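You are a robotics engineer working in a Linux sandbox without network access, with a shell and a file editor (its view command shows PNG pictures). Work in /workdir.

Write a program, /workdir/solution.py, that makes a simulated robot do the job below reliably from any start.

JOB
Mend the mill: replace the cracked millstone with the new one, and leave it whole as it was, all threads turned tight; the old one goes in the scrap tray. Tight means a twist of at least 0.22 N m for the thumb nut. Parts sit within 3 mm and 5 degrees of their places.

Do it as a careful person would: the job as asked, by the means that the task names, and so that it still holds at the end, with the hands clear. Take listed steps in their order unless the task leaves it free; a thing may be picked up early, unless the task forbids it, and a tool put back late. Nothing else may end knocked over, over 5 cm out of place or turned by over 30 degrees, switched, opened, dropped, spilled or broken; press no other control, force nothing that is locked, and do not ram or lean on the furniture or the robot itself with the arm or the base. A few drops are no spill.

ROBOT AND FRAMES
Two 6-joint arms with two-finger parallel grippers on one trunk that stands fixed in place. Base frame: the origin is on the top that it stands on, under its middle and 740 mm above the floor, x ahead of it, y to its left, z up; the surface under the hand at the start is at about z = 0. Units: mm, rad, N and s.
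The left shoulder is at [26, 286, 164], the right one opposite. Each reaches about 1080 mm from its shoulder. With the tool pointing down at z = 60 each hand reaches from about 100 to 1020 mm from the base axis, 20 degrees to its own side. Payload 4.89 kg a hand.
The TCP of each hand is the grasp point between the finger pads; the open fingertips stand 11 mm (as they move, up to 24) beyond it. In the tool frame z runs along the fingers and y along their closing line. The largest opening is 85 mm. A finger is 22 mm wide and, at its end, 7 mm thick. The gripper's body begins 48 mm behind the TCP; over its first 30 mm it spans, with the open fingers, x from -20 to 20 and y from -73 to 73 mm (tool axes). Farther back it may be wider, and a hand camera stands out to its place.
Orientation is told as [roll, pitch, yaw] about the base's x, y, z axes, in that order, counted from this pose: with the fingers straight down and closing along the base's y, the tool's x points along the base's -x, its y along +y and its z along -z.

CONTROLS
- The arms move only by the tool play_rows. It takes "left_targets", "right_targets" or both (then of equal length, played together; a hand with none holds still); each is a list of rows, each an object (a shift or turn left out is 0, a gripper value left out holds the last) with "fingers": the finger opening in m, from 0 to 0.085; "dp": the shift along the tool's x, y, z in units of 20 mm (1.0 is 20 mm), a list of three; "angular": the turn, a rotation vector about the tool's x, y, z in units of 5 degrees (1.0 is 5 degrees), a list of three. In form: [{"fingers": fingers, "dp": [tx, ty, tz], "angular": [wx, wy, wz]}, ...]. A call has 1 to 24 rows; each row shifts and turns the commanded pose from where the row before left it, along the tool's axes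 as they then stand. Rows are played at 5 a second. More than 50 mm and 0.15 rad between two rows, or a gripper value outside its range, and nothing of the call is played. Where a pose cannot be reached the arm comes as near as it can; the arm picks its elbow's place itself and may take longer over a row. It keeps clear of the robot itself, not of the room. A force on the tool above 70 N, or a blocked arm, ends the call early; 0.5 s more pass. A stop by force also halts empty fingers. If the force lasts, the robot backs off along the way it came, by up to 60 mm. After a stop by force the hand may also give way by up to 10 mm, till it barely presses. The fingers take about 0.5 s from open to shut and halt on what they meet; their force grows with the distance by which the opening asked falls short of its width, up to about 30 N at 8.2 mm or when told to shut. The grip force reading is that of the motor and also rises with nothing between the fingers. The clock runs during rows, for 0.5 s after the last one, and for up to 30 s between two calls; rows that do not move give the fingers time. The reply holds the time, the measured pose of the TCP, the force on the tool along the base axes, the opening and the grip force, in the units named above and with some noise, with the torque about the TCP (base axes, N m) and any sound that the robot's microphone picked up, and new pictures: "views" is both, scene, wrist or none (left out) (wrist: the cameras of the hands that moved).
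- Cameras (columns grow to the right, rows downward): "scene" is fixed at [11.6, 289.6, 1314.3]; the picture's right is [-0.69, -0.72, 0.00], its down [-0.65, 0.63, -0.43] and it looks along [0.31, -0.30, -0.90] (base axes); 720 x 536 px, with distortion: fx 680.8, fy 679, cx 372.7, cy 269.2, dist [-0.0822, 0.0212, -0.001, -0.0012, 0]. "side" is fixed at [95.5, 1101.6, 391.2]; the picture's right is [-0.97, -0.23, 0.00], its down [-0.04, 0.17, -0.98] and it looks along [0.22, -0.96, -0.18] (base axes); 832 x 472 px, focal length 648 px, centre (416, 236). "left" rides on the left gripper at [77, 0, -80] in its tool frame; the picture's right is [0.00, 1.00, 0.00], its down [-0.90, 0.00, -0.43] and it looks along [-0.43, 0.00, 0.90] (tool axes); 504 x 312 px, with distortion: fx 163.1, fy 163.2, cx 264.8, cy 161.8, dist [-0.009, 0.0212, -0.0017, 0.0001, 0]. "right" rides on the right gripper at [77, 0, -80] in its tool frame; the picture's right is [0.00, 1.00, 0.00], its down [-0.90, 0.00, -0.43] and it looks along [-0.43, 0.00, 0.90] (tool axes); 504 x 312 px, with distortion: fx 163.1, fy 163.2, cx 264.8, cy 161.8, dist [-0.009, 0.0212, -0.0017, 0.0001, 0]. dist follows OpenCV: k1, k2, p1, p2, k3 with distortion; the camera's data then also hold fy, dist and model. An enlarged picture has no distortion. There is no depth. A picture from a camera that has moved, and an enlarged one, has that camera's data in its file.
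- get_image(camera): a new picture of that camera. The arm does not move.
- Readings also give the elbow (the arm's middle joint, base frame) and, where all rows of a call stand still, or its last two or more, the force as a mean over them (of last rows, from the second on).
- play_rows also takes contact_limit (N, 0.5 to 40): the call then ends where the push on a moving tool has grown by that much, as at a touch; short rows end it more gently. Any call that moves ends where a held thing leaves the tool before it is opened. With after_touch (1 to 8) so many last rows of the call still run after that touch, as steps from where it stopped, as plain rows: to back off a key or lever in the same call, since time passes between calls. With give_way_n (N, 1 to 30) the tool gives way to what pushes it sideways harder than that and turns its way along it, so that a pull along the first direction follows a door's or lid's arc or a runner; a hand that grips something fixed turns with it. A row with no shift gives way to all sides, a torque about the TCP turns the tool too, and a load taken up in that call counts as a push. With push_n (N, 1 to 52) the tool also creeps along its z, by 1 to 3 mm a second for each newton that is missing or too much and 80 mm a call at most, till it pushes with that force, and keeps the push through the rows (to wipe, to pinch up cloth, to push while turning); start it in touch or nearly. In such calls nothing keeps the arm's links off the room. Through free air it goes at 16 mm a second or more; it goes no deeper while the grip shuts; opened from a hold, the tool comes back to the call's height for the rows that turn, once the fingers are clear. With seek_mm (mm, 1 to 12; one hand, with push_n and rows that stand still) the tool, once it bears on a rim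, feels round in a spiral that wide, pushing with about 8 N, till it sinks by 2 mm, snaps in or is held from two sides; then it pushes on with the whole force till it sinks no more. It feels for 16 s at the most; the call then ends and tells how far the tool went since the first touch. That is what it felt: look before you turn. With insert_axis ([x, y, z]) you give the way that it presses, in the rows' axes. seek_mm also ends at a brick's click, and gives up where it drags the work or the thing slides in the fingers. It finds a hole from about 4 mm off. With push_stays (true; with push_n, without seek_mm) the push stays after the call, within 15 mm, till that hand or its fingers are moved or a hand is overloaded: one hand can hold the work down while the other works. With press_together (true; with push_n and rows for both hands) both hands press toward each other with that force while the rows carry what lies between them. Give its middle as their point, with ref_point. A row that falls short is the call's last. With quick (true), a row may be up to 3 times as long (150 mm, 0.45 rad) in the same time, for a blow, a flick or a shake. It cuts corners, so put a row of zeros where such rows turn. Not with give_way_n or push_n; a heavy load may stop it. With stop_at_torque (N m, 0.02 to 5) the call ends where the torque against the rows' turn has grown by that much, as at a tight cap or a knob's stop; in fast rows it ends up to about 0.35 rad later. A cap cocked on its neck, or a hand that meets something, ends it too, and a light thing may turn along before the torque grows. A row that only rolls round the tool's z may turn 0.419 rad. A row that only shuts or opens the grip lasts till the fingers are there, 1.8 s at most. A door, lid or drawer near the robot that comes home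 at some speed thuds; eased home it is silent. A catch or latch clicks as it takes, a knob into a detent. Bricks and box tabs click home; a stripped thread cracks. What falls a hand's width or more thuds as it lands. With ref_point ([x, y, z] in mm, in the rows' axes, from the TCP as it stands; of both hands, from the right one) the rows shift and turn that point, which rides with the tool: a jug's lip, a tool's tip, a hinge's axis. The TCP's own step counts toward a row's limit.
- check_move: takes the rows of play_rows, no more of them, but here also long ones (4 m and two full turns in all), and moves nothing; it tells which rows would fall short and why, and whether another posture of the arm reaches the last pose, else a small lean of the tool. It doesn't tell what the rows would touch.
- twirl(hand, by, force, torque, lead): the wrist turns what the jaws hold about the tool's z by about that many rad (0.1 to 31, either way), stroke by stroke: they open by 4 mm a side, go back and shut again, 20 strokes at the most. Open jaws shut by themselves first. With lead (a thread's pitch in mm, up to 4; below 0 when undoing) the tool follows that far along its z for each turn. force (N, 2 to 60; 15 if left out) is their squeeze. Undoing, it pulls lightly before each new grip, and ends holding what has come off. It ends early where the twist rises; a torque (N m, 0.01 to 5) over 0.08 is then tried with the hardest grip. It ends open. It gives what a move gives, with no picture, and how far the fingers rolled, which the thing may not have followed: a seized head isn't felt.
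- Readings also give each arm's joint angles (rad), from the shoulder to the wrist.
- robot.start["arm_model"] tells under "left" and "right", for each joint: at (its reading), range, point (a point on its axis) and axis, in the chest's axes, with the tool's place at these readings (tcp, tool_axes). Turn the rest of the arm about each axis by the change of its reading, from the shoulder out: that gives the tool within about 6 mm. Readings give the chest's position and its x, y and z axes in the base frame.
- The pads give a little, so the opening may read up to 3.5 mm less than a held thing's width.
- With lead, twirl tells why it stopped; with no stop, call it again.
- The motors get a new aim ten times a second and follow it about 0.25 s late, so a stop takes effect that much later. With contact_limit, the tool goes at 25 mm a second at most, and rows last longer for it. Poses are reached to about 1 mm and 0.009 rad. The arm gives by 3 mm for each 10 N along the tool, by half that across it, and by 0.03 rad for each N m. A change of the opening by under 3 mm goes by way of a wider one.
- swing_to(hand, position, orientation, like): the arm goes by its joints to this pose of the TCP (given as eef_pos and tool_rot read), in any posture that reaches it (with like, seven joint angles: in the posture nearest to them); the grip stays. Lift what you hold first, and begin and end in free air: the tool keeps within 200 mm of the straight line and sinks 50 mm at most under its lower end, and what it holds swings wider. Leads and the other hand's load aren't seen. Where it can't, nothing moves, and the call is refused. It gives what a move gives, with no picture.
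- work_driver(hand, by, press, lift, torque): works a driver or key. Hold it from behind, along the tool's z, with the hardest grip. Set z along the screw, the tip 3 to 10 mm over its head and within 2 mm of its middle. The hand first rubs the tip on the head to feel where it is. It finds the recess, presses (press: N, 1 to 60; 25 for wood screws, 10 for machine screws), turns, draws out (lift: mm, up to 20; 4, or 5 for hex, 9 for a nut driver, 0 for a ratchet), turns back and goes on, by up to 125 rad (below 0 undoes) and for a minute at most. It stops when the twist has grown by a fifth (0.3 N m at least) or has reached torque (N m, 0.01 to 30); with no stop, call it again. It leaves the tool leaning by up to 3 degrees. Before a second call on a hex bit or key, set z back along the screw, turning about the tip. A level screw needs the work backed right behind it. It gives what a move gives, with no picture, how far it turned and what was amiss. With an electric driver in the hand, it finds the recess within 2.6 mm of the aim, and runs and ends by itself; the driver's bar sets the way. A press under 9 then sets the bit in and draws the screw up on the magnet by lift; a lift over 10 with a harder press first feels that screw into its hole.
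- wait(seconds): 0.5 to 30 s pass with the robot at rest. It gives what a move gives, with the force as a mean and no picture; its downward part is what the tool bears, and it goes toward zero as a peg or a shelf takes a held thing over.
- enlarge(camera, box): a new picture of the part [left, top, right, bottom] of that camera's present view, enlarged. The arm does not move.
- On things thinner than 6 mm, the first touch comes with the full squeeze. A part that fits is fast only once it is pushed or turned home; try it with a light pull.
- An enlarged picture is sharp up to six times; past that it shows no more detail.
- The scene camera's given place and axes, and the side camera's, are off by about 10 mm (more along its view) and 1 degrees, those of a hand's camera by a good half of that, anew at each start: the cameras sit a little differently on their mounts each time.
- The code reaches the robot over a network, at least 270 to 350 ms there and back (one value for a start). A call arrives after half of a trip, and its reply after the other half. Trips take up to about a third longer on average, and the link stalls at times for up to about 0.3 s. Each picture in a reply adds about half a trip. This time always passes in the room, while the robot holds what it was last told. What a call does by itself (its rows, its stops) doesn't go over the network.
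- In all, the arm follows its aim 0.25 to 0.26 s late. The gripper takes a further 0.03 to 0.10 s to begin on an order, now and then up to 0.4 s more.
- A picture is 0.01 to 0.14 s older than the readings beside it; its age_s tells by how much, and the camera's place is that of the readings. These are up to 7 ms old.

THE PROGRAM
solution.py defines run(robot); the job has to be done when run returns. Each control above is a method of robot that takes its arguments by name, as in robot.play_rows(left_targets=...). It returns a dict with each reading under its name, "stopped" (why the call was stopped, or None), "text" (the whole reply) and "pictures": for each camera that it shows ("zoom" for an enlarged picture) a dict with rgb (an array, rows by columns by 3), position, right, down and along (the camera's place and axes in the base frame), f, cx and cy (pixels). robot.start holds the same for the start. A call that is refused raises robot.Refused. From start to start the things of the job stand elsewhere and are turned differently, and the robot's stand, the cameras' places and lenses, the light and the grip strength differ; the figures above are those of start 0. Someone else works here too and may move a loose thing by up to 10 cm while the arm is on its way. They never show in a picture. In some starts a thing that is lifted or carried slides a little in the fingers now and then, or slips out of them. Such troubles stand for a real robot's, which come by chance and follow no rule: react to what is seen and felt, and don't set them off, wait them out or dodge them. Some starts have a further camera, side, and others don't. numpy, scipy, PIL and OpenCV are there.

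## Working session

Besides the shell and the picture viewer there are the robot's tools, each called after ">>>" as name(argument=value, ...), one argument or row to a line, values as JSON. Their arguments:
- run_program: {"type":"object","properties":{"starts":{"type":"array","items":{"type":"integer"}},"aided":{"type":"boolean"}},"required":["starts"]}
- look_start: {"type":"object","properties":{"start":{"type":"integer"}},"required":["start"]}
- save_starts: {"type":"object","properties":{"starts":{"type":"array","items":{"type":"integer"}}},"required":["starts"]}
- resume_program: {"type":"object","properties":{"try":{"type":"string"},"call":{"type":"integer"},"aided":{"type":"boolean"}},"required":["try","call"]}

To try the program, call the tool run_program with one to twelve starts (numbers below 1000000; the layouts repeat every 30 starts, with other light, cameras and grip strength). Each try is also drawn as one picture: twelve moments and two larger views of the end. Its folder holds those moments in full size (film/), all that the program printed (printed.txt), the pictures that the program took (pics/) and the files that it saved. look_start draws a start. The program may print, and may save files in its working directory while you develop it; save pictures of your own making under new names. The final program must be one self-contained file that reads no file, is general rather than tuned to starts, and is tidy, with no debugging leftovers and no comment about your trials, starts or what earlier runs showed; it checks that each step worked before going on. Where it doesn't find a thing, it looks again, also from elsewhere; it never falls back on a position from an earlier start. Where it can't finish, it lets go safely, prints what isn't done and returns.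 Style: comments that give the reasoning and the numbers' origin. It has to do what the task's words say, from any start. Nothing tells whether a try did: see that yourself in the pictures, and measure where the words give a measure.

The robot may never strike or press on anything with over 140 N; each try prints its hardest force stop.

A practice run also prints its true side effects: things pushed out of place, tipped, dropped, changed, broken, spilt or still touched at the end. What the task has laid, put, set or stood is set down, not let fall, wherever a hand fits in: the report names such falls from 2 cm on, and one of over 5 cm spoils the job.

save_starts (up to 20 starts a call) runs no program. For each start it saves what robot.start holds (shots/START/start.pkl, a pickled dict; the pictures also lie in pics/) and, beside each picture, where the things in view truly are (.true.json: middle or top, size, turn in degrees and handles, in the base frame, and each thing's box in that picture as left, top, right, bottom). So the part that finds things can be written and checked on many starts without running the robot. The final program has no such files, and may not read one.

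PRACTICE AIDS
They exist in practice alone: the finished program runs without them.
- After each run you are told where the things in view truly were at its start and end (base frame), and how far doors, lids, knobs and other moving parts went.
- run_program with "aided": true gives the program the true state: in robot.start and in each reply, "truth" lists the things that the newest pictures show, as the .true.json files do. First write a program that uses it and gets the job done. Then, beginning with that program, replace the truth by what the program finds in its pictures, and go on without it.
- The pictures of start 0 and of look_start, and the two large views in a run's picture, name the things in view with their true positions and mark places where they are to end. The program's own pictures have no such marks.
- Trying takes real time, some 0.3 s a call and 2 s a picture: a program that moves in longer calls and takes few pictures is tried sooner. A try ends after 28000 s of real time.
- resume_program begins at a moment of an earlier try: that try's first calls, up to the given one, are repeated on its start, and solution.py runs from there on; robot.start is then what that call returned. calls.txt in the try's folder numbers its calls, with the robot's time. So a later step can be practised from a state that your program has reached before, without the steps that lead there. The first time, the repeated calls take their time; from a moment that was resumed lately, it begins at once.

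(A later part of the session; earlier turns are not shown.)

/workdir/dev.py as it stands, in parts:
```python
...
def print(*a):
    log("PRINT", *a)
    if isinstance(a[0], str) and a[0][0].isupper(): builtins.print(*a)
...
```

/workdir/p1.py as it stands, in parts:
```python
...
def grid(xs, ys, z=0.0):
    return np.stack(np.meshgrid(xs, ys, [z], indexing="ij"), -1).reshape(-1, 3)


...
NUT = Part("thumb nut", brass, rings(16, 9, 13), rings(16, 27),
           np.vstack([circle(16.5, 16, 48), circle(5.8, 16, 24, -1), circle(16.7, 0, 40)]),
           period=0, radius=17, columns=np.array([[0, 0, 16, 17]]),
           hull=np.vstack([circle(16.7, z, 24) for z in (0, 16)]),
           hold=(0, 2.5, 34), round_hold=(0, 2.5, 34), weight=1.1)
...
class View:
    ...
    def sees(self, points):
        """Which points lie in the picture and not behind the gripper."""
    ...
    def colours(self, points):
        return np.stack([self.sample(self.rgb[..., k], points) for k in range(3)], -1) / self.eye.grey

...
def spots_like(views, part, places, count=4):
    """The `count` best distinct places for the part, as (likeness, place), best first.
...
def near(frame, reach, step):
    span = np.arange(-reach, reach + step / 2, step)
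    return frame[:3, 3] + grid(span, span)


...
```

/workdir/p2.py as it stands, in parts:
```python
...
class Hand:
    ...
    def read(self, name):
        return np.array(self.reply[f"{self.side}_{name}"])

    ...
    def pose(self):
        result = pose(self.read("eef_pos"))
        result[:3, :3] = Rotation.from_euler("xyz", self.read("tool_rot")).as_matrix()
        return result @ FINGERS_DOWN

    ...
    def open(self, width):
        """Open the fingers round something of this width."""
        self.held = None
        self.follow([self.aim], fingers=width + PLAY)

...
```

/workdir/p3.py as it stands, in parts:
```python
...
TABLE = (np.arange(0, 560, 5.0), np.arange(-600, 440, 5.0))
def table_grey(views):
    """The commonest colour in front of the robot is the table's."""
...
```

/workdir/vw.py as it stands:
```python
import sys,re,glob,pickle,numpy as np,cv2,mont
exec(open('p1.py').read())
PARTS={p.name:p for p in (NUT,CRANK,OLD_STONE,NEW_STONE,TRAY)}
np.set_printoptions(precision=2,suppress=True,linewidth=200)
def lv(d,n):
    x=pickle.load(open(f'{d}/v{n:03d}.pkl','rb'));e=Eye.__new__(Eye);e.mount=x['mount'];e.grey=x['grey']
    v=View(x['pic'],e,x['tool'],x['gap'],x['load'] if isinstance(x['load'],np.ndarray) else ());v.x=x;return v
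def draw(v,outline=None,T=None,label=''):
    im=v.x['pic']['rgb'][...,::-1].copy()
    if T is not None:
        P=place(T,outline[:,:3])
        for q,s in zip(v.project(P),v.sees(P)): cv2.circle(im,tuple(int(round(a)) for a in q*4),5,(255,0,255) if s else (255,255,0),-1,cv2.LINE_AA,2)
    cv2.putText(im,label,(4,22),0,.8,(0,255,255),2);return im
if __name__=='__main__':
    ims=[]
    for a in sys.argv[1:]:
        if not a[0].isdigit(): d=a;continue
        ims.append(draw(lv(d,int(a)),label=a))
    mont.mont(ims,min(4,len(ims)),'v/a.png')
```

>>> run_program(
  starts=[28,29,30,31,32,33,34,35,36,37,38,39],
  aided=true,
)

```text
start 28: the program ran to its end; ended at 450 s after 275 calls; force stops 0; side effects: none; picture: runs/028_start28/film.png
truly, at the start (base frame, mm): new millstone middle [396.0, 183.0, 25.0], turned 22.0 degrees; mill crank middle [371.0, -46.0, 113.0], turned -90.0 degrees; thumb nut middle [370.0, -10.0, 104.0], turned -90.0 degrees; cracked millstone middle [370.0, -10.0, 71.0], turned -90.0 degrees; scrap tray top [377.0, -249.0, 4.0], turned -84.0 degrees; press spindle middle [430.0, 315.0, 56.0], turned -90.0 degrees; leaflet middle [597.0, -103.0, 133.0], turned -87.0 degrees; scrap tray middle [377.0, -249.0, 13.0], turned -84.0 degrees; spindle holder middle [430.0, 315.0, 18.0], turned -90.0 degrees; wing nut middle [336.0, 335.0, 12.0], turned -50.0 degrees
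truly, at the end (base frame, mm): new millstone middle [370.0, -10.0, 71.0], turned 0.0 degrees; mill crank middle [370.0, -46.0, 113.0], turned -91.0 degrees; thumb nut middle [371.0, -10.0, 104.0], turned 139.0 degrees; cracked millstone middle [378.0, -250.0, 29.0], turned -84.0 degrees; scrap tray top [378.0, -249.0, 4.0], turned -84.0 degrees; leaflet middle [597.0, -103.0, 133.0], turned -87.0 degrees; scrap tray middle [378.0, -249.0, 13.0], turned -84.0 degrees; press spindle middle [430.0, 315.0, 56.0], turned -90.0 degrees; spindle holder middle [430.0, 315.0, 18.0], turned -90.0 degrees
The thumb nut is tight at 0.43 N m.
The mill is mended.

start 29: the program ran to its end; ended at 445 s after 277 calls; force stops 0; side effects: none; picture: runs/028_start29/film.png
truly, at the start (base frame, mm): new millstone middle [385.0, 213.0, 25.0], turned 114.0 degrees; mill crank middle [321.0, 4.0, 113.0], turned -90.0 degrees; thumb nut middle [320.0, 40.0, 104.0], turned -90.0 degrees; cracked millstone middle [320.0, 40.0, 71.0], turned -90.0 degrees; scrap tray top [282.0, -202.0, 4.0], turned -113.0 degrees; press spindle middle [380.0, 365.0, 56.0], turned -90.0 degrees; leaflet middle [598.0, 15.0, 133.0], turned -90.0 degrees; scrap tray middle [282.0, -202.0, 13.0], turned -113.0 degrees; spindle holder middle [380.0, 365.0, 18.0], turned -90.0 degrees; pressing block middle [380.0, 470.0, 18.0], turned -90.0 degrees
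truly, at the end (base frame, mm): new millstone middle [321.0, 40.0, 71.0], turned 90.0 degrees; mill crank middle [320.0, 4.0, 113.0], turned -91.0 degrees; thumb nut middle [320.0, 40.0, 104.0], turned 116.0 degrees; cracked millstone middle [282.0, -204.0, 29.0], turned -113.0 degrees; scrap tray top [282.0, -202.0, 4.0], turned -113.0 degrees; leaflet middle [598.0, 15.0, 133.0], turned -90.0 degrees; scrap tray middle [282.0, -202.0, 13.0], turned -113.0 degrees; press spindle middle [380.0, 365.0, 56.0], turned -90.0 degrees; spindle holder middle [380.0, 365.0, 18.0], turned -90.0 degrees
The thumb nut is tight at 0.41 N m.
The mill is mended.

start 30: the program ran to its end; ended at 83 s after 60 calls; force stops 0; side effects: none; picture: runs/028_start30/film.png
truly, at the start (base frame, mm): new millstone middle [324.0, 174.0, 25.0], turned -154.0 degrees; mill crank middle [371.0, -46.0, 113.0], turned -90.0 degrees; thumb nut middle [370.0, -10.0, 104.0], turned -90.0 degrees; cracked millstone middle [370.0, -10.0, 71.0], turned -90.0 degrees; scrap tray top [350.0, -218.0, 4.0], turned -95.0 degrees; leaflet middle [623.0, 51.0, 133.0], turned -95.0 degrees; press spindle middle [430.0, 315.0, 56.0], turned -90.0 degrees; scrap tray middle [350.0, -218.0, 13.0], turned -95.0 degrees; spindle holder middle [430.0, 315.0, 18.0], turned -90.0 degrees; wing nut middle [336.0, 335.0, 12.0], turned -50.0 degrees
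truly, at the end (base frame, mm): new millstone middle [324.0, 174.0, 25.0], turned -154.0 degrees; mill crank middle [371.0, -46.0, 113.0], turned -90.0 degrees; thumb nut middle [370.0, -10.0, 104.0], turned -90.0 degrees; cracked millstone middle [370.0, -10.0, 71.0], turned -90.0 degrees; scrap tray top [350.0, -218.0, 4.0], turned -95.0 degrees; press spindle middle [430.0, 315.0, 56.0], turned -90.0 degrees; spindle holder middle [430.0, 315.0, 18.0], turned -90.0 degrees; wing nut middle [336.0, 335.0, 12.0], turned -50.0 degrees; pressing block middle [430.0, 420.0, 18.0], turned -90.0 degrees; wing nut middle [336.0, 420.0, 12.0], turned -90.0 degrees; cross beam middle [246.0, 400.0, 14.0], turned -87.0 degrees
Could not find the mill: the arm cannot reach that far.
Could not find the mill: the arm cannot reach that far.
Could not find the mill: the arm cannot reach that far.
Could not find the mill: the arm cannot reach that far.
Could not find the mill: the arm cannot reach that far.
Could not find the mill: the arm cannot reach that far.
Could not find the mill: the arm cannot reach that far.
Could not find the mill: the arm cannot reach that far.
Could not find the mill: the arm cannot reach that far.
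Could not find the mill: the arm cannot reach that far.
Stopped: ten tries failed. Not done: find the mill, take off the thumb nut, take off the crank, put the cracked millstone in the scrap tray, fit the new millstone, fit the crank, screw the thumb nut tight, check the mill.

start 31: the program ran to its end; ended at 437 s after 275 calls; force stops 0; side effects: none; picture: runs/028_start31/film.png
truly, at the start (base frame, mm): new millstone middle [344.0, 228.0, 25.0], turned 1.0 degrees; mill crank middle [271.0, 4.0, 113.0], turned -90.0 degrees; thumb nut middle [270.0, 40.0, 104.0], turned -90.0 degrees; cracked millstone middle [270.0, 40.0, 71.0], turned -90.0 degrees; scrap tray top [197.0, -182.0, 4.0], turned -91.0 degrees; leaflet middle [514.0, -82.0, 133.0], turned -94.0 degrees; press spindle middle [330.0, 365.0, 56.0], turned -90.0 degrees; spindle holder middle [330.0, 365.0, 18.0], turned -90.0 degrees; pressing block middle [330.0, 470.0, 18.0], turned -90.0 degrees; leaflet middle [544.0, 660.0, 133.0], turned -90.0 degrees
truly, at the end (base frame, mm): new millstone middle [271.0, 40.0, 71.0], turned 0.0 degrees; mill crank middle [271.0, 4.0, 113.0], turned -90.0 degrees; thumb nut middle [271.0, 40.0, 104.0], turned 118.0 degrees; cracked millstone middle [198.0, -182.0, 29.0], turned -91.0 degrees; scrap tray top [197.0, -182.0, 4.0], turned -91.0 degrees; leaflet middle [514.0, -82.0, 133.0], turned -94.0 degrees; scrap tray middle [197.0, -182.0, 13.0], turned -91.0 degrees; press spindle middle [330.0, 365.0, 56.0], turned -90.0 degrees; spindle holder middle [330.0, 365.0, 18.0], turned -90.0 degrees
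The thumb nut is tight at 0.47 N m.
The mill is mended.

start 32: the program ran to its end; ended at 459 s after 280 calls; force stops 0; side effects: none; picture: runs/028_start32/film.png
truly, at the start (base frame, mm): new millstone middle [209.0, 157.0, 25.0], turned 115.0 degrees; mill crank middle [371.0, -46.0, 113.0], turned -90.0 degrees; thumb nut middle [370.0, -10.0, 104.0], turned -90.0 degrees; cracked millstone middle [370.0, -10.0, 71.0], turned -90.0 degrees; scrap tray top [358.0, -251.0, 4.0], turned -109.0 degrees; press spindle middle [430.0, 315.0, 56.0], turned -90.0 degrees; leaflet middle [621.0, 20.0, 133.0], turned -94.0 degrees; scrap tray middle [358.0, -251.0, 13.0], turned -109.0 degrees; spindle holder middle [430.0, 315.0, 18.0], turned -90.0 degrees
truly, at the end (base frame, mm): new millstone middle [371.0, -10.0, 71.0], turned 90.0 degrees; mill crank middle [371.0, -46.0, 113.0], turned -91.0 degrees; thumb nut middle [370.0, -10.0, 104.0], turned 139.0 degrees; cracked millstone middle [359.0, -252.0, 29.0], turned -110.0 degrees; scrap tray top [358.0, -251.0, 4.0], turned -109.0 degrees; leaflet middle [621.0, 20.0, 133.0], turned -94.0 degrees; scrap tray middle [358.0, -251.0, 13.0], turned -109.0 degrees; press spindle middle [430.0, 315.0, 56.0], turned -90.0 degrees; spindle holder middle [430.0, 315.0, 18.0], turned -90.0 degrees
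The thumb nut is tight at 0.56 N m.
The mill is mended.

start 33: the program ran to its end; ended at 548 s after 356 calls; force stops 0; side effects: none; picture: runs/028_start33/film.png
truly, at the start (base frame, mm): new millstone middle [118.0, 240.0, 25.0], turned 94.0 degrees; mill crank middle [321.0, 4.0, 113.0], turned -90.0 degrees; thumb nut middle [320.0, 40.0, 104.0], turned -90.0 degrees; cracked millstone middle [320.0, 40.0, 71.0], turned -90.0 degrees; scrap tray top [310.0, -210.0, 4.0], turned -76.0 degrees; leaflet middle [577.0, -32.0, 133.0], turned -97.0 degrees; press spindle middle [380.0, 365.0, 56.0], turned -90.0 degrees; scrap tray middle [310.0, -210.0, 13.0], turned -76.0 degrees; spindle holder middle [380.0, 365.0, 18.0], turned -90.0 degrees; pressing block middle [380.0, 470.0, 18.0], turned -90.0 degrees
truly, at the end (base frame, mm): new millstone middle [320.0, 40.0, 71.0], turned 90.0 degrees; mill crank middle [321.0, 4.0, 113.0], turned -90.0 degrees; thumb nut middle [321.0, 40.0, 104.0], turned 129.0 degrees; cracked millstone middle [356.0, -284.0, 29.0], turned -90.0 degrees; scrap tray top [355.0, -285.0, 4.0], turned -91.0 degrees; leaflet middle [577.0, -32.0, 133.0], turned -97.0 degrees; press spindle middle [380.0, 365.0, 56.0], turned -90.0 degrees; spindle holder middle [380.0, 365.0, 18.0], turned -90.0 degrees; scrap tray middle [355.0, -285.0, 13.0], turned -91.0 degrees
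Could not put the cracked millstone in the scrap tray: the cracked millstone slipped out of the fingers.
The thumb nut is tight at 0.44 N m.
The mill is mended.

start 34: the program ran to its end; ended at 480 s after 288 calls; force stops 0; side effects: none; picture: runs/028_start34/film.png
truly, at the start (base frame, mm): new millstone middle [215.0, 246.0, 25.0], turned -175.0 degrees; mill crank middle [321.0, 4.0, 113.0], turned -90.0 degrees; thumb nut middle [320.0, 40.0, 104.0], turned -90.0 degrees; cracked millstone middle [320.0, 40.0, 71.0], turned -90.0 degrees; scrap tray top [324.0, -225.0, 4.0], turned -66.0 degrees; press spindle middle [380.0, 365.0, 56.0], turned -90.0 degrees; leaflet middle [575.0, -37.0, 133.0], turned -88.0 degrees; spindle holder middle [380.0, 365.0, 18.0], turned -90.0 degrees; pressing block middle [380.0, 470.0, 18.0], turned -90.0 degrees; wing nut middle [286.0, 385.0, 12.0], turned -50.0 degrees; scrap tray middle [324.0, -225.0, 13.0], turned -66.0 degrees
truly, at the end (base frame, mm): new millstone middle [321.0, 40.0, 71.0], turned 180.0 degrees; mill crank middle [320.0, 4.0, 113.0], turned -92.0 degrees; thumb nut middle [320.0, 40.0, 104.0], turned 130.0 degrees; cracked millstone middle [325.0, -225.0, 29.0], turned -66.0 degrees; scrap tray top [325.0, -225.0, 4.0], turned -66.0 degrees; leaflet middle [575.0, -37.0, 133.0], turned -88.0 degrees; scrap tray middle [325.0, -225.0, 13.0], turned -66.0 degrees; press spindle middle [380.0, 365.0, 56.0], turned -90.0 degrees; spindle holder middle [380.0, 365.0, 18.0], turned -90.0 degrees
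The thumb nut is tight at 0.44 N m.
The mill is mended.

start 35: the program ran to its end; ended at 818 s after 464 calls; force stops 0; side effects: mp nut1 tipped; mp nut1 was pushed out of place; picture: runs/028_start35/film.png
truly, at the start (base frame, mm): new millstone middle [238.0, 88.0, 25.0], turned -31.0 degrees; mill crank middle [321.0, -96.0, 113.0], turned -90.0 degrees; thumb nut middle [320.0, -60.0, 104.0], turned -90.0 degrees; cracked millstone middle [320.0, -60.0, 71.0], turned -90.0 degrees; scrap tray top [259.0, -291.0, 4.0], turned -82.0 degrees; leaflet middle [546.0, -122.0, 133.0], turned -89.0 degrees; press spindle middle [380.0, 265.0, 56.0], turned -90.0 degrees; spindle holder middle [380.0, 265.0, 18.0], turned -90.0 degrees
truly, at the end (base frame, mm): new millstone middle [321.0, -60.0, 71.0], turned -90.0 degrees; mill crank middle [321.0, -96.0, 113.0], turned -91.0 degrees; thumb nut middle [320.0, -60.0, 104.0], turned 141.0 degrees; cracked millstone middle [260.0, -291.0, 29.0], turned -82.0 degrees; scrap tray top [259.0, -291.0, 4.0], turned -82.0 degrees; leaflet middle [546.0, -122.0, 133.0], turned -89.0 degrees; scrap tray middle [259.0, -291.0, 13.0], turned -82.0 degrees; press spindle middle [400.0, 282.0, 56.0], turned -88.0 degrees
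Could not fit the new millstone: the new millstone slipped out of the fingers.
Could not fit the new millstone: the new millstone slipped out of the fingers.
Could not fit the new millstone: the new millstone slipped out of the fingers.
The thumb nut is tight at 0.53 N m.
The mill is mended.

start 36: the program ran to its end; ended at 446 s after 275 calls; force stops 0; side effects: none; picture: runs/028_start36/film.png
truly, at the start (base frame, mm): new millstone middle [61.0, 163.0, 25.0], turned -132.0 degrees; mill crank middle [271.0, 4.0, 113.0], turned -90.0 degrees; thumb nut middle [270.0, 40.0, 104.0], turned -90.0 degrees; cracked millstone middle [270.0, 40.0, 71.0], turned -90.0 degrees; scrap tray top [369.0, -196.0, 4.0], turned -68.0 degrees; leaflet middle [546.0, 139.0, 133.0], turned -90.0 degrees; press spindle middle [330.0, 365.0, 56.0], turned -90.0 degrees; spindle holder middle [330.0, 365.0, 18.0], turned -90.0 degrees; scrap tray middle [369.0, -196.0, 13.0], turned -68.0 degrees; pressing block middle [330.0, 470.0, 18.0], turned -90.0 degrees; wing nut middle [236.0, 385.0, 12.0], turned -50.0 degrees; wing nut middle [236.0, 470.0, 12.0], turned -90.0 degrees; leaflet middle [544.0, 660.0, 133.0], turned -90.0 degrees
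truly, at the end (base frame, mm): new millstone middle [271.0, 40.0, 71.0], turned -90.0 degrees; mill crank middle [271.0, 4.0, 113.0], turned -91.0 degrees; thumb nut middle [270.0, 40.0, 104.0], turned 111.0 degrees; cracked millstone middle [372.0, -196.0, 29.0], turned -68.0 degrees; scrap tray top [369.0, -196.0, 4.0], turned -68.0 degrees; leaflet middle [546.0, 139.0, 133.0], turned -90.0 degrees; scrap tray middle [369.0, -196.0, 13.0], turned -68.0 degrees; press spindle middle [330.0, 365.0, 56.0], turned -90.0 degrees; spindle holder middle [330.0, 365.0, 18.0], turned -90.0 degrees
The thumb nut is tight at 0.55 N m.
The mill is mended.

start 37: the program ran to its end; ended at 501 s after 305 calls; force stops 0; side effects: none; picture: runs/028_start37/film.png
truly, at the start (base frame, mm): new millstone middle [132.0, 42.0, 25.0], turned -120.0 degrees; mill crank middle [371.0, -46.0, 113.0], turned -90.0 degrees; thumb nut middle [370.0, -10.0, 104.0], turned -90.0 degrees; cracked millstone middle [370.0, -10.0, 71.0], turned -90.0 degrees; scrap tray top [296.0, -242.0, 4.0], turned -111.0 degrees; leaflet middle [606.0, 75.0, 133.0], turned -95.0 degrees; press spindle middle [430.0, 315.0, 56.0], turned -90.0 degrees; spindle holder middle [430.0, 315.0, 18.0], turned -90.0 degrees; wing nut middle [336.0, 335.0, 12.0], turned -50.0 degrees; pressing block middle [430.0, 420.0, 18.0], turned -90.0 degrees; scrap tray middle [296.0, -242.0, 13.0], turned -111.0 degrees
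truly, at the end (base frame, mm): new millstone middle [371.0, -10.0, 71.0], turned -89.0 degrees; mill crank middle [371.0, -46.0, 113.0], turned -90.0 degrees; thumb nut middle [370.0, -10.0, 104.0], turned 139.0 degrees; cracked millstone middle [298.0, -243.0, 29.0], turned -21.0 degrees; scrap tray top [296.0, -242.0, 4.0], turned -111.0 degrees; leaflet middle [606.0, 75.0, 133.0], turned -95.0 degrees; scrap tray middle [296.0, -242.0, 13.0], turned -111.0 degrees; press spindle middle [430.0, 315.0, 56.0], turned -90.0 degrees; spindle holder middle [430.0, 315.0, 18.0], turned -90.0 degrees
Could not fit the new millstone: the new millstone slipped out of the fingers.
The thumb nut is tight at 0.52 N m.
The mill is mended.

start 38: the program ran to its end; ended at 593 s after 374 calls; force stops 0; side effects: none; picture: runs/028_start38/film.png
truly, at the start (base frame, mm): new millstone middle [375.0, 190.0, 25.0], turned 95.0 degrees; mill crank middle [321.0, -46.0, 113.0], turned -90.0 degrees; thumb nut middle [320.0, -10.0, 104.0], turned -90.0 degrees; cracked millstone middle [320.0, -10.0, 71.0], turned -90.0 degrees; scrap tray top [280.0, -245.0, 4.0], turned -101.0 degrees; press spindle middle [380.0, 315.0, 56.0], turned -90.0 degrees; leaflet middle [572.0, 10.0, 133.0], turned -98.0 degrees; spindle holder middle [380.0, 315.0, 18.0], turned -90.0 degrees; pressing block middle [380.0, 420.0, 18.0], turned -90.0 degrees; wing nut middle [286.0, 335.0, 12.0], turned -50.0 degrees; wing nut middle [286.0, 420.0, 12.0], turned -90.0 degrees
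truly, at the end (base frame, mm): new millstone middle [320.0, -10.0, 71.0], turned 90.0 degrees; mill crank middle [321.0, -46.0, 113.0], turned -90.0 degrees; thumb nut middle [321.0, -10.0, 104.0], turned 98.0 degrees; cracked millstone middle [279.0, -244.0, 29.0], turned -101.0 degrees; scrap tray top [280.0, -245.0, 4.0], turned -101.0 degrees; leaflet middle [572.0, 10.0, 133.0], turned -98.0 degrees; scrap tray middle [280.0, -245.0, 13.0], turned -101.0 degrees; press spindle middle [380.0, 315.0, 56.0], turned -90.0 degrees; spindle holder middle [380.0, 315.0, 18.0], turned -90.0 degrees
Could not screw the thumb nut tight: the thumb nut slipped out of the fingers.
Could not screw the thumb nut tight: the fingers shut to 0 mm, which is not the thumb nut.
Could not screw the thumb nut tight: the thumb nut slipped out of the fingers.
The thumb nut is tight at 0.47 N m.
The mill is mended.

start 39: the program ran to its end; ended at 441 s after 280 calls; force stops 0; side effects: none; picture: runs/028_start39/film.png
truly, at the start (base frame, mm): new millstone middle [317.0, 220.0, 25.0], turned 141.0 degrees; mill crank middle [371.0, 4.0, 113.0], turned -90.0 degrees; thumb nut middle [370.0, 40.0, 104.0], turned -90.0 degrees; cracked millstone middle [370.0, 40.0, 71.0], turned -90.0 degrees; scrap tray top [342.0, -199.0, 4.0], turned -56.0 degrees; leaflet middle [622.0, 83.0, 133.0], turned -96.0 degrees; press spindle middle [430.0, 365.0, 56.0], turned -90.0 degrees; spindle holder middle [430.0, 365.0, 18.0], turned -90.0 degrees; scrap tray middle [342.0, -199.0, 13.0], turned -56.0 degrees; wing nut middle [336.0, 385.0, 12.0], turned -50.0 degrees; pressing block middle [430.0, 470.0, 18.0], turned -90.0 degrees; wing nut middle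 [336.0, 470.0, 12.0], turned -90.0 degrees
truly, at the end (base frame, mm): new millstone middle [371.0, 40.0, 71.0], turned -180.0 degrees; mill crank middle [371.0, 4.0, 113.0], turned -90.0 degrees; thumb nut middle [370.0, 40.0, 104.0], turned 127.0 degrees; cracked millstone middle [343.0, -200.0, 29.0], turned -55.0 degrees; scrap tray top [342.0, -199.0, 4.0], turned -56.0 degrees; leaflet middle [622.0, 83.0, 133.0], turned -96.0 degrees; scrap tray middle [342.0, -199.0, 13.0], turned -56.0 degrees; press spindle middle [430.0, 365.0, 56.0], turned -90.0 degrees; spindle holder middle [430.0, 365.0, 18.0], turned -90.0 degrees
The thumb nut is tight at 0.39 N m.
The mill is mended.
```

```bash
cd /workdir; head -20 runs/028_start30/log.txt | cut -c1-230; sed -n '/^ *fit_new_stone/,/^ *fit_crank/p' runs/028_start35/log.txt | cut -c1-190
```

```text
 find_mill   [t0 <500.6 -253.2 331.2|0.0 0.0 0.0> F[ 0. -1.  1.] g85.2]
   look_out (<230.0 -150.0 400.0|0.0 0.0 0.0> <230.0 100.0 400.0|0.0 0.0 0.0>)  [t13 <499.7 -252.3 400.0|0.0 -0.1 0.0> F[ 0.  1. -1.] g85.2]
     ~truth v0 new millstone [324.0, 174.0, 25.0] -154.0 0 [0.0, 50.0]
     ~truth v0 mill crank [371.0, -46.0, 113.0] -90.0 1 [83.0, 143.0]
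     ~truth v0 thumb nut [370.0, -10.0, 104.0] -90.0 0 [96.0, 112.0]
     ~truth v0 cracked millstone [370.0, -10.0, 71.0] -90.0 0 [46.0, 96.0]
     ~truth v0 scrap tray [350.0, -218.0, 13.0] -95.0 0 [0.0, 25.0]
   look_out (<230.0 -150.0 400.0|0.0 0.0 0.0> <230.0 100.0 400.0|0.0 0.0 0.0>)  [t20 <230.5 101.5 398.2|0.0 0.0 0.0> F[ 1. -0. -1.] g85.2]
   look_out (<200.0 0.0 380.0|0.0 0.0 90.0> <380.0 -300.0 400.0|0.0 0.0 -45.8> <380.0 200.0 400.0|0.0 0.0 45.8>)  [t28 <228.7 100.0 399.7|0.0 0.0 0.0> F[ 0. -0.  0.] g85.2]
   TEXT right hand out of reach, approached as far as the arm can: row 6 (row 6: joint 3 at its end (1 is at the shoulder); short by 8.0 mm and 0.035 rad)
   !! calibrate Setback('the arm cannot reach that far') t48 <407.1 348.0 285.8|0.3 -0.1 1.6> F[-0.  0. -0.] g85.2
   !! find_mill Setback('the arm cannot reach that far') t48 <407.1 348.0 285.8|0.3 -0.1 1.6> F[-0.  0. -0.] g85.2
 PRINT Could not find the mill: the arm cannot reach that far.
 recover the arm cannot reach that far  [t48 <407.1 348.0 285.8|0.3 -0.1 1.6> F[-0.  0. -0.] g85.2]
   TEXT right hand out of reach, approached as far as the arm can: row 2 (row 2: joint 3 at its end (1 is at the shoulder); short by 9.0 mm and 0.0 rad)
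 find_mill   [t51 <407.1 346.4 292.7|0.5 -0.2 1.7> F[ 0. -1. -0.] g85.2]
   TEXT right hand out of reach, approached as far as the arm can: row 1 (row 1: joint 3 at its end (1 is at the shoulder); short by 17.0 mm and 0.0 rad)
   !! find_mill Setback('the arm cannot reach that far') t52 <406.1 345.0 297.1|0.6 -0.2 1.7> F[ 0. -1.  1.] g85.2
 PRINT Could not find the mill: the arm cannot reach that far.
 recover the arm cannot reach that far  [t52 <406.1 345.0 297.1|0.6 -0.2 1.7> F[ 0. -1.  1.] g85.2]
 fit_new_stone   [t253 <261.4 -289.7 104.3|0.1 -0.1 8.3> F[ 0. -1. -0.] g84.8]
   locate new  [t253 <261.4 -289.7 104.3|0.1 -0.1 8.3> F[ 0. -1. -0.] g84.8]
     pinpoint v17 new <239.0 84.0 0.0|y151 t0> 24  -> (<238.7 88.0 -0.0|y-113 t0> 1.03 0.88) 
     pinpoint v18 new <238.7 88.0 -0.0|y-113 t0> 24  -> (<238.3 88.2 -0.0|y68 t0> 1.05 0.91) 
   pick new <238.3 88.2 -0.0|y68 t0>  [t260 <241.8 90.2 104.0|-0.3 -0.1 -23.4> F[1. 0. 0.] g84.8]
     close_in new <238.3 88.2 63.5|-0.0 0.0 -21.8> 22 5  [t263 <240.2 89.6 104.1|-0.3 -0.1 -21.6> F[-1.  1.  0.] g84.8]
       feel -19.50  -> False t266 <240.3 88.9 84.1|-0.3 -0.1 -21.6> F[-0. -0.  0.] g36.8
       feel 22 along=[-0. -0. -1.] -> False t270 <238.0 88.6 64.5|0.2 0.3 -21.9> F[ 0. -0. -1.] g36.8
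     grip new 22  -> None t272 <237.8 88.5 64.9|0.1 0.3 -22.1> F[-0. -2.  5.] g22.4
   slide_on <320.6 -60.0 46.0|y-90 t0>  [t272 <237.8 88.5 64.9|0.1 0.3 -22.1> F[-0. -2.  5.] g22.4]
     !! slide_on Slip('the new millstone slipped out of the fingers') t276 <303.4 -23.9 187.1|0.1 0.3 -5.8> F[1. 1. 0.] g0.0
   !! fit_new_stone Slip('the new millstone slipped out of the fingers') t276 <303.4 -23.9 187.1|0.1 0.3 -5.8> F[1. 1. 0.] g0.0
 PRINT Could not fit the new millstone: the new millstone slipped out of the fingers.
 recover the new millstone slipped out of the fingers  [t276 <303.4 -23.9 187.1|0.1 0.3 -5.8> F[1. 1. 0.] g0.0]
 fit_new_stone   [t279 <302.8 -24.4 211.9|0.2 0.4 -5.8> F[0. 0. 1.] g0.0]
   locate new  [t279 <302.8 -24.4 211.9|0.2 0.4 -5.8> F[0. 0. 1.] g0.0]
     ~truth v19 new millstone [324.0, 255.0, 44.0] -101.0 25 [-5.0, 93.0]
     ~truth v19 mill crank [343.0, 119.0, 29.0] -100.0 0 [0.0, 58.0]
     lying (v21 v22 v23) new [ 455.4 -207.9  130. ] -> (<460.6 -185.5 66.1|-66.6 -58.3 2.7> 0.36 0.38)
     lying (v24 v25 v26) new [ 455.4 -141.9   38. ] -> (<485.4 -141.1 55.3|y-21 t26> 0.26 0.58)
     lying (v27 v28 v29) new [455.4  20.1 106. ] -> (<449.5 11.6 68.4|y91 t87> 0.18 0.53)
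     lying (v30 v31 v32) new [395.4 -75.9 130. ] -> (<481.7 -87.6 100.8|y-118 t70> 0.30 0.50)
     lying (v33 v34 v35) new [455.4 -81.9  90. ] -> (<524.4 -105.4 67.8|y111 t89> 0.31 0.57)
     lying (v36 v37 v38) new [455.4 -51.9 138. ] -> (<465.3 -84.7 157.9|y-87 t95> 0.29 0.41)
     lying (v39 v40 v41) new [452.39 -83.8  156.71] -> (<511.3 -90.6 114.9|-72.4 14.9 -47.5> 0.38 0.46)
     look_out (<230.0 -150.0 400.0|0.0 0.0 0.0> <230.0 100.0 400.0|0.0 0.0 0.0>)  [t449 <455.8 -82.6 264.6|0.2 -0.1 89.5> F[ 0. -1. -1.] g85.1]
     lying (v44 v45 v46) new [325. 250.  38.] -> (<334.6 255.1 22.7|y168 t25> 0.81 0.69)
   pick new <334.6 255.1 22.7|y168 t25>  [t483 <327.4 251.6 193.9|0.1 0.2 89.6> F[ 0. -0.  0.] g85.1]
     close_in new <307.9 254.7 80.3|5.2 -24.4 -11.7> 22 5  [t495 <301.3 254.8 126.8|5.3 -24.1 -12.4> F[-0.  0. -0.] g85.1]
       feel -27.44  -> False t499 <300.9 254.7 98.1|5.3 -24.1 -12.4> F[-0. -0.  0.] g36.7
       feel 22 along=[ 0.42  0.01 -0.91] -> False t504 <308.7 254.9 80.6|5.3 -24.1 -11.9> F[-1. -1. -0.] g36.7
     grip new 22  -> None t507 <308.5 255.0 80.7|5.3 -24.1 -11.9> F[ 0. -0.  0.] g21.8
   slide_on <320.6 -60.0 46.0|y-90 t0>  [t507 <308.5 255.0 80.7|5.3 -24.1 -11.9> F[ 0. -0.  0.] g21.8]
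     ~truth v47 new millstone [317.0, -58.0, 141.0] -91.0 1 [115.0, 167.0]
     in_hand v47 new <0.0 -0.0 63.5|0.0 0.0 180.0>  -> (<2.5 -0.2 70.2|-0.8 -0.8 -179.9> 0.95) 
     !! feel Slip('the new millstone slipped out of the fingers') t521 <324.3 -61.4 174.1|0.8 -1.0 0.1> F[-1.  0. -0.] g0.1
     !! slide_on Slip('the new millstone slipped out of the fingers') t521 <324.3 -61.4 174.1|0.8 -1.0 0.1> F[-1.  0. -0.] g0.1
   !! fit_new_stone Slip('the new millstone slipped out of the fingers') t521 <324.3 -61.4 174.1|0.8 -1.0 0.1> F[-1.  0. -0.] g0.1
 PRINT Could not fit the new millstone: the new millstone slipped out of the fingers.
 recover the new millstone slipped out of the fingers  [t521 <324.3 -61.4 174.1|0.8 -1.0 0.1> F[-1.  0. -0.] g0.1]
 fit_new_stone   [t524 <321.0 -62.2 198.1|0.7 -1.0 0.1> F[-1.  0.  1.] g0.1]
   locate new  [t524 <321.0 -62.2 198.1|0.7 -1.0 0.1> F[-1.  0.  1.] g0.1]
     ~truth v48 new millstone [320.0, -60.0, 71.0] -93.0 0 [46.0, 96.0]
     lying (v50 v51 v52) new [314.3 -59.4  66. ] -> (<320.2 -60.3 46.7|y-93 t0> 0.79 0.80)
     pinpoint v53 new <320.2 -60.3 46.0|y-93 t0> 24  -> (<320.5 -60.5 46.0|y85 t0> 1.14 0.81) 
   pick new <320.5 -60.5 46.0|y85 t0>  [t555 <317.5 -58.0 150.4|0.0 0.3 -3.8> F[-0. -1. -1.] g85.1]
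     close_in new <320.5 -60.4 109.5|-0.0 0.0 -5.2> 22 5  [t557 <318.9 -58.9 150.6|0.1 0.3 -5.5> F[ 0.  0. -0.] g85.1]
       feel -19.50  -> False t560 <318.8 -58.5 128.8|0.1 0.3 -5.5> F[ 1.  0. -0.] g37.3
       feel 22 along=[-0. -0. -1.] -> False t566 <319.9 -60.1 111.1|-0.1 -0.2 -5.0> F[ 0.  0. -0.] g37.3
     grip new 22  -> None t569 <319.8 -60.2 111.1|-0.1 -0.3 -5.2> F[ 1.  0. -0.] g22.1
     feel 72.68 limit=17.40 -> False t573 <321.8 -60.5 183.1|0.0 -0.3 -5.3> F[1. 0. 0.] g18.0
   slide_on <320.6 -60.0 46.0|y-90 t0>  [t573 <321.8 -60.5 183.1|0.0 -0.3 -5.3> F[1. 0. 0.] g18.0]
     !! slide_on Slip('the new millstone slipped out of the fingers') t574 <321.6 -60.5 182.4|0.0 -0.3 -5.5> F[ 0. -0.  0.] g0.2
   !! fit_new_stone Slip('the new millstone slipped out of the fingers') t574 <321.6 -60.5 182.4|0.0 -0.3 -5.5> F[ 0. -0.  0.] g0.2
 PRINT Could not fit the new millstone: the new millstone slipped out of the fingers.
 recover the new millstone slipped out of the fingers  [t574 <321.6 -60.5 182.4|0.0 -0.3 -5.5> F[ 0. -0.  0.] g0.2]
 fit_new_stone   [t577 <322.2 -59.3 207.1|0.0 -0.3 -5.5> F[-0.  0.  0.] g0.2]
   locate new  [t577 <322.2 -59.3 207.1|0.0 -0.3 -5.5> F[-0.  0.  0.] g0.2]
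     ~truth v54 new millstone [321.0, -60.0, 71.0] -94.0 0 [46.0, 96.0]
     lying (v56 v57 v58) new [317.6 -58.5  66. ] -> (<320.6 -60.0 46.7|y177 t0> 0.78 0.81)
     pinpoint v59 new <320.6 -60.0 46.0|y177 t0> 24  -> (<320.2 -60.2 46.0|y-94 t0> 1.14 0.82) 
   pick new <320.2 -60.2 46.0|y-94 t0>  [t607 <319.6 -59.6 149.9|-0.3 0.1 -3.0> F[0. 1. 0.] g85.0]
     close_in new <320.3 -60.1 109.5|-0.1 0.0 -4.0> 22 5  [t609 <319.9 -59.7 149.8|-0.0 0.1 -3.6> F[-0. -0.  0.] g85.0]
       feel -19.50  -> False t612 <320.6 -59.8 130.1|0.0 0.1 -3.5> F[ 1. -1. -1.] g37.2
       feel 22 along=[-0. -0. -1.] -> False t615 <321.4 -60.0 108.9|0.0 0.1 -3.5> F[ 1. -0. -0.] g37.2
     grip new 22  -> None t617 <321.2 -60.0 109.1|-0.0 0.1 -3.6> F[2. 0. 0.] g21.9
     feel 74.50 limit=17.40 -> False t621 <320.7 -60.4 183.2|0.0 0.0 -3.6> F[-0.  0. -6.] g21.9
   slide_on <320.6 -60.0 46.0|y-90 t0>  [t621 <320.7 -60.4 183.2|0.0 0.0 -3.6> F[-0.  0. -6.] g21.9]
     ~truth v60 new millstone [320.0, -60.0, 147.0] -90.0 0 [122.0, 172.0]
     in_hand v60 new <-0.0 -0.0 63.5|0.0 0.0 90.0>  -> (<0.4 0.2 63.5|0.1 -0.3 89.9> 0.94) 
     feel -28 step=2 -> False t631 <322.4 -60.0 156.3|0.5 -0.1 -0.2> F[ 1.  0. -5.] g21.9
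     feel -56.83 step=3 limit=6 -> True t634 <321.8 -60.4 129.3|0.5 -0.1 -0.2> F[-0.  0. -5.] g21.9
     rest   -> [-1.68 -1.7  -5.53] t637 <321.9 -60.0 128.2|0.3 0.1 -0.2> F[-1. -2. -6.] g21.9
     feel -28 step=2 -> True t641 <321.8 -60.1 109.4|0.5 -0.1 -0.2> F[ 1. -0. -6.] g21.9
   locate new  [t642 <321.9 -60.0 109.5|0.5 -0.1 -0.2> F[ 0. -0. -0.] g36.8]
     ~truth v61 new millstone [321.0, -60.0, 71.0] -90.0 0 [46.0, 96.0]
     pinpoint v61 new <320.6 -60.0 46.0|y-90 t0> 24  -> (<321.1 -60.0 46.0|y-2 t0> 1.13 0.88) 
 fit_crank   [t645 <321.6 -60.2 150.8|0.0 0.1 -0.2> F[-0.  1. -0.] g85.2]
```

View /workdir/runs/028_start35/film.png

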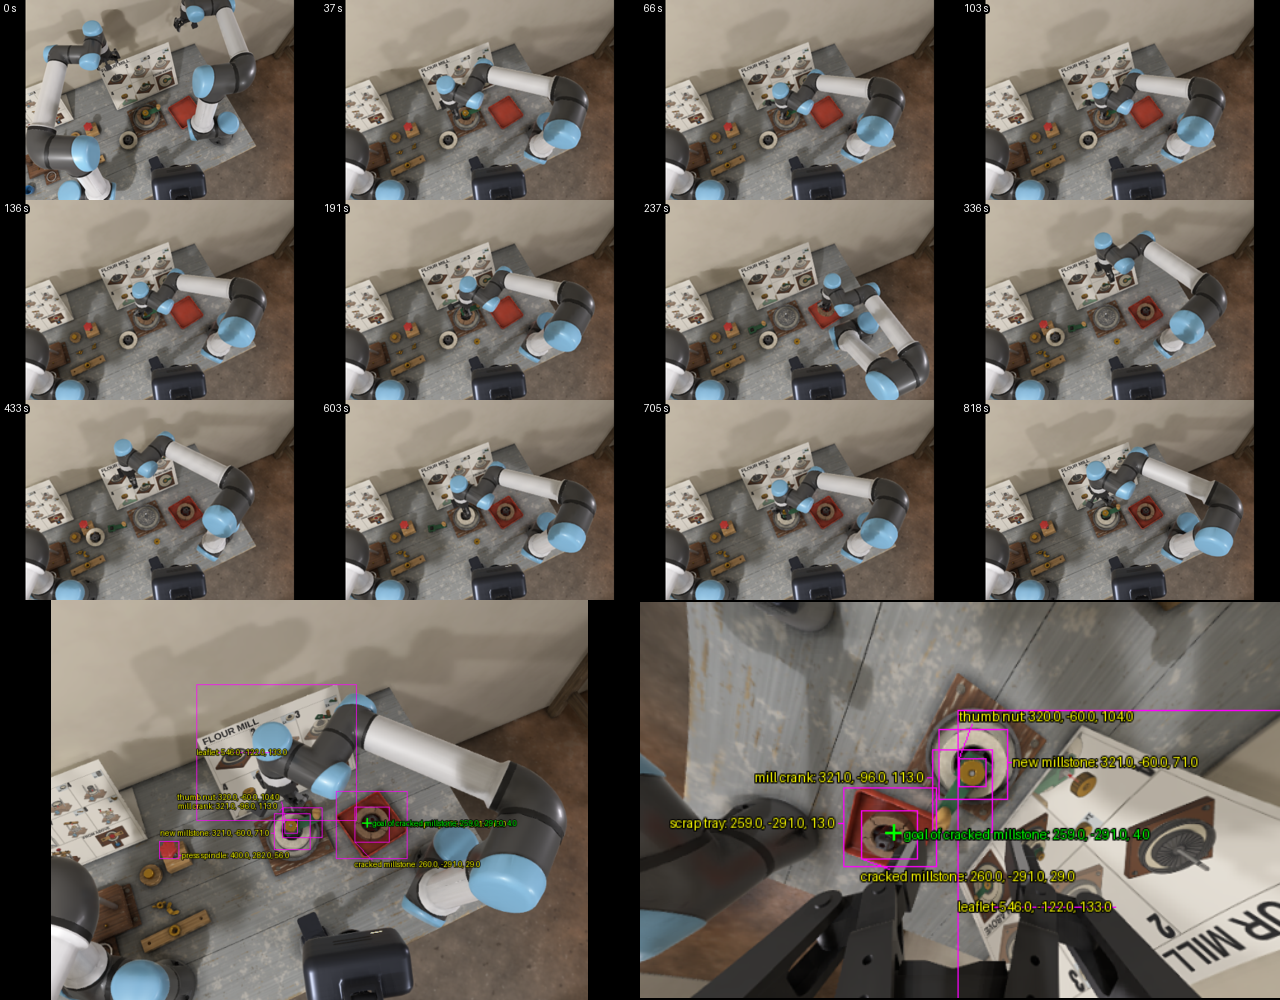

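```bash
cd /workdir && python3 vw.py runs/028_start30 0 1 2 3 && ls runs/028_start30/*.pkl | wc -l && python3 - <<'EOF'
from vw import *
exec(open('p2.py').read()); exec(open('p3.py').read())
V=[lv('runs/028_start30',n) for n in (0,1,2,3)]
V[1].eye=V[0].eye
g=table_grey(V[:2]); print(g, V[2].eye.grey)
for v in V: v.eye.grey=g
print(spots_like(V[:2],NUT,grid(*TABLE,96),4))
for v in V:
    print(spots_like([v],NUT,near(pose((370,-10,96)),25,2),1), v.sees(np.array([[370,-10,112.]])), v.colours(np.array([[370,-20,112.],[380,-10,112]])))
EOF
```

```text
7
[161.25 153.99 145.81] [161.25 153.99 145.81]
[(np.float64(0.21171648145366065), array([355., -10.,  96.])), (np.float64(0.1067647591911882), array([210., 345.,  96.])), (np.float64(0.0893518915252032), array([275., 275.,  96.])), (np.float64(0.007375347519429516), array([215., 270.,  96.]))]
[(np.float64(0.5935287536623719), array([357., -17.,  96.]))] [ True] [[1.   0.77 0.32]
 [0.74 0.62 0.54]]
[(np.float64(0.5624025803643956), array([359.,  -5.,  96.]))] [ True] [[0.98 0.78 0.51]
 [0.97 0.8  0.64]]
[(np.float64(0.6070257776752696), array([357., -17.,  96.]))] [ True] [[1.   0.76 0.32]
 [0.7  0.59 0.52]]
[(np.float64(0.5798998337863635), array([359.,  -5.,  96.]))] [ True] [[1.06 0.85 0.54]
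 [1.09 0.9  0.73]]
```

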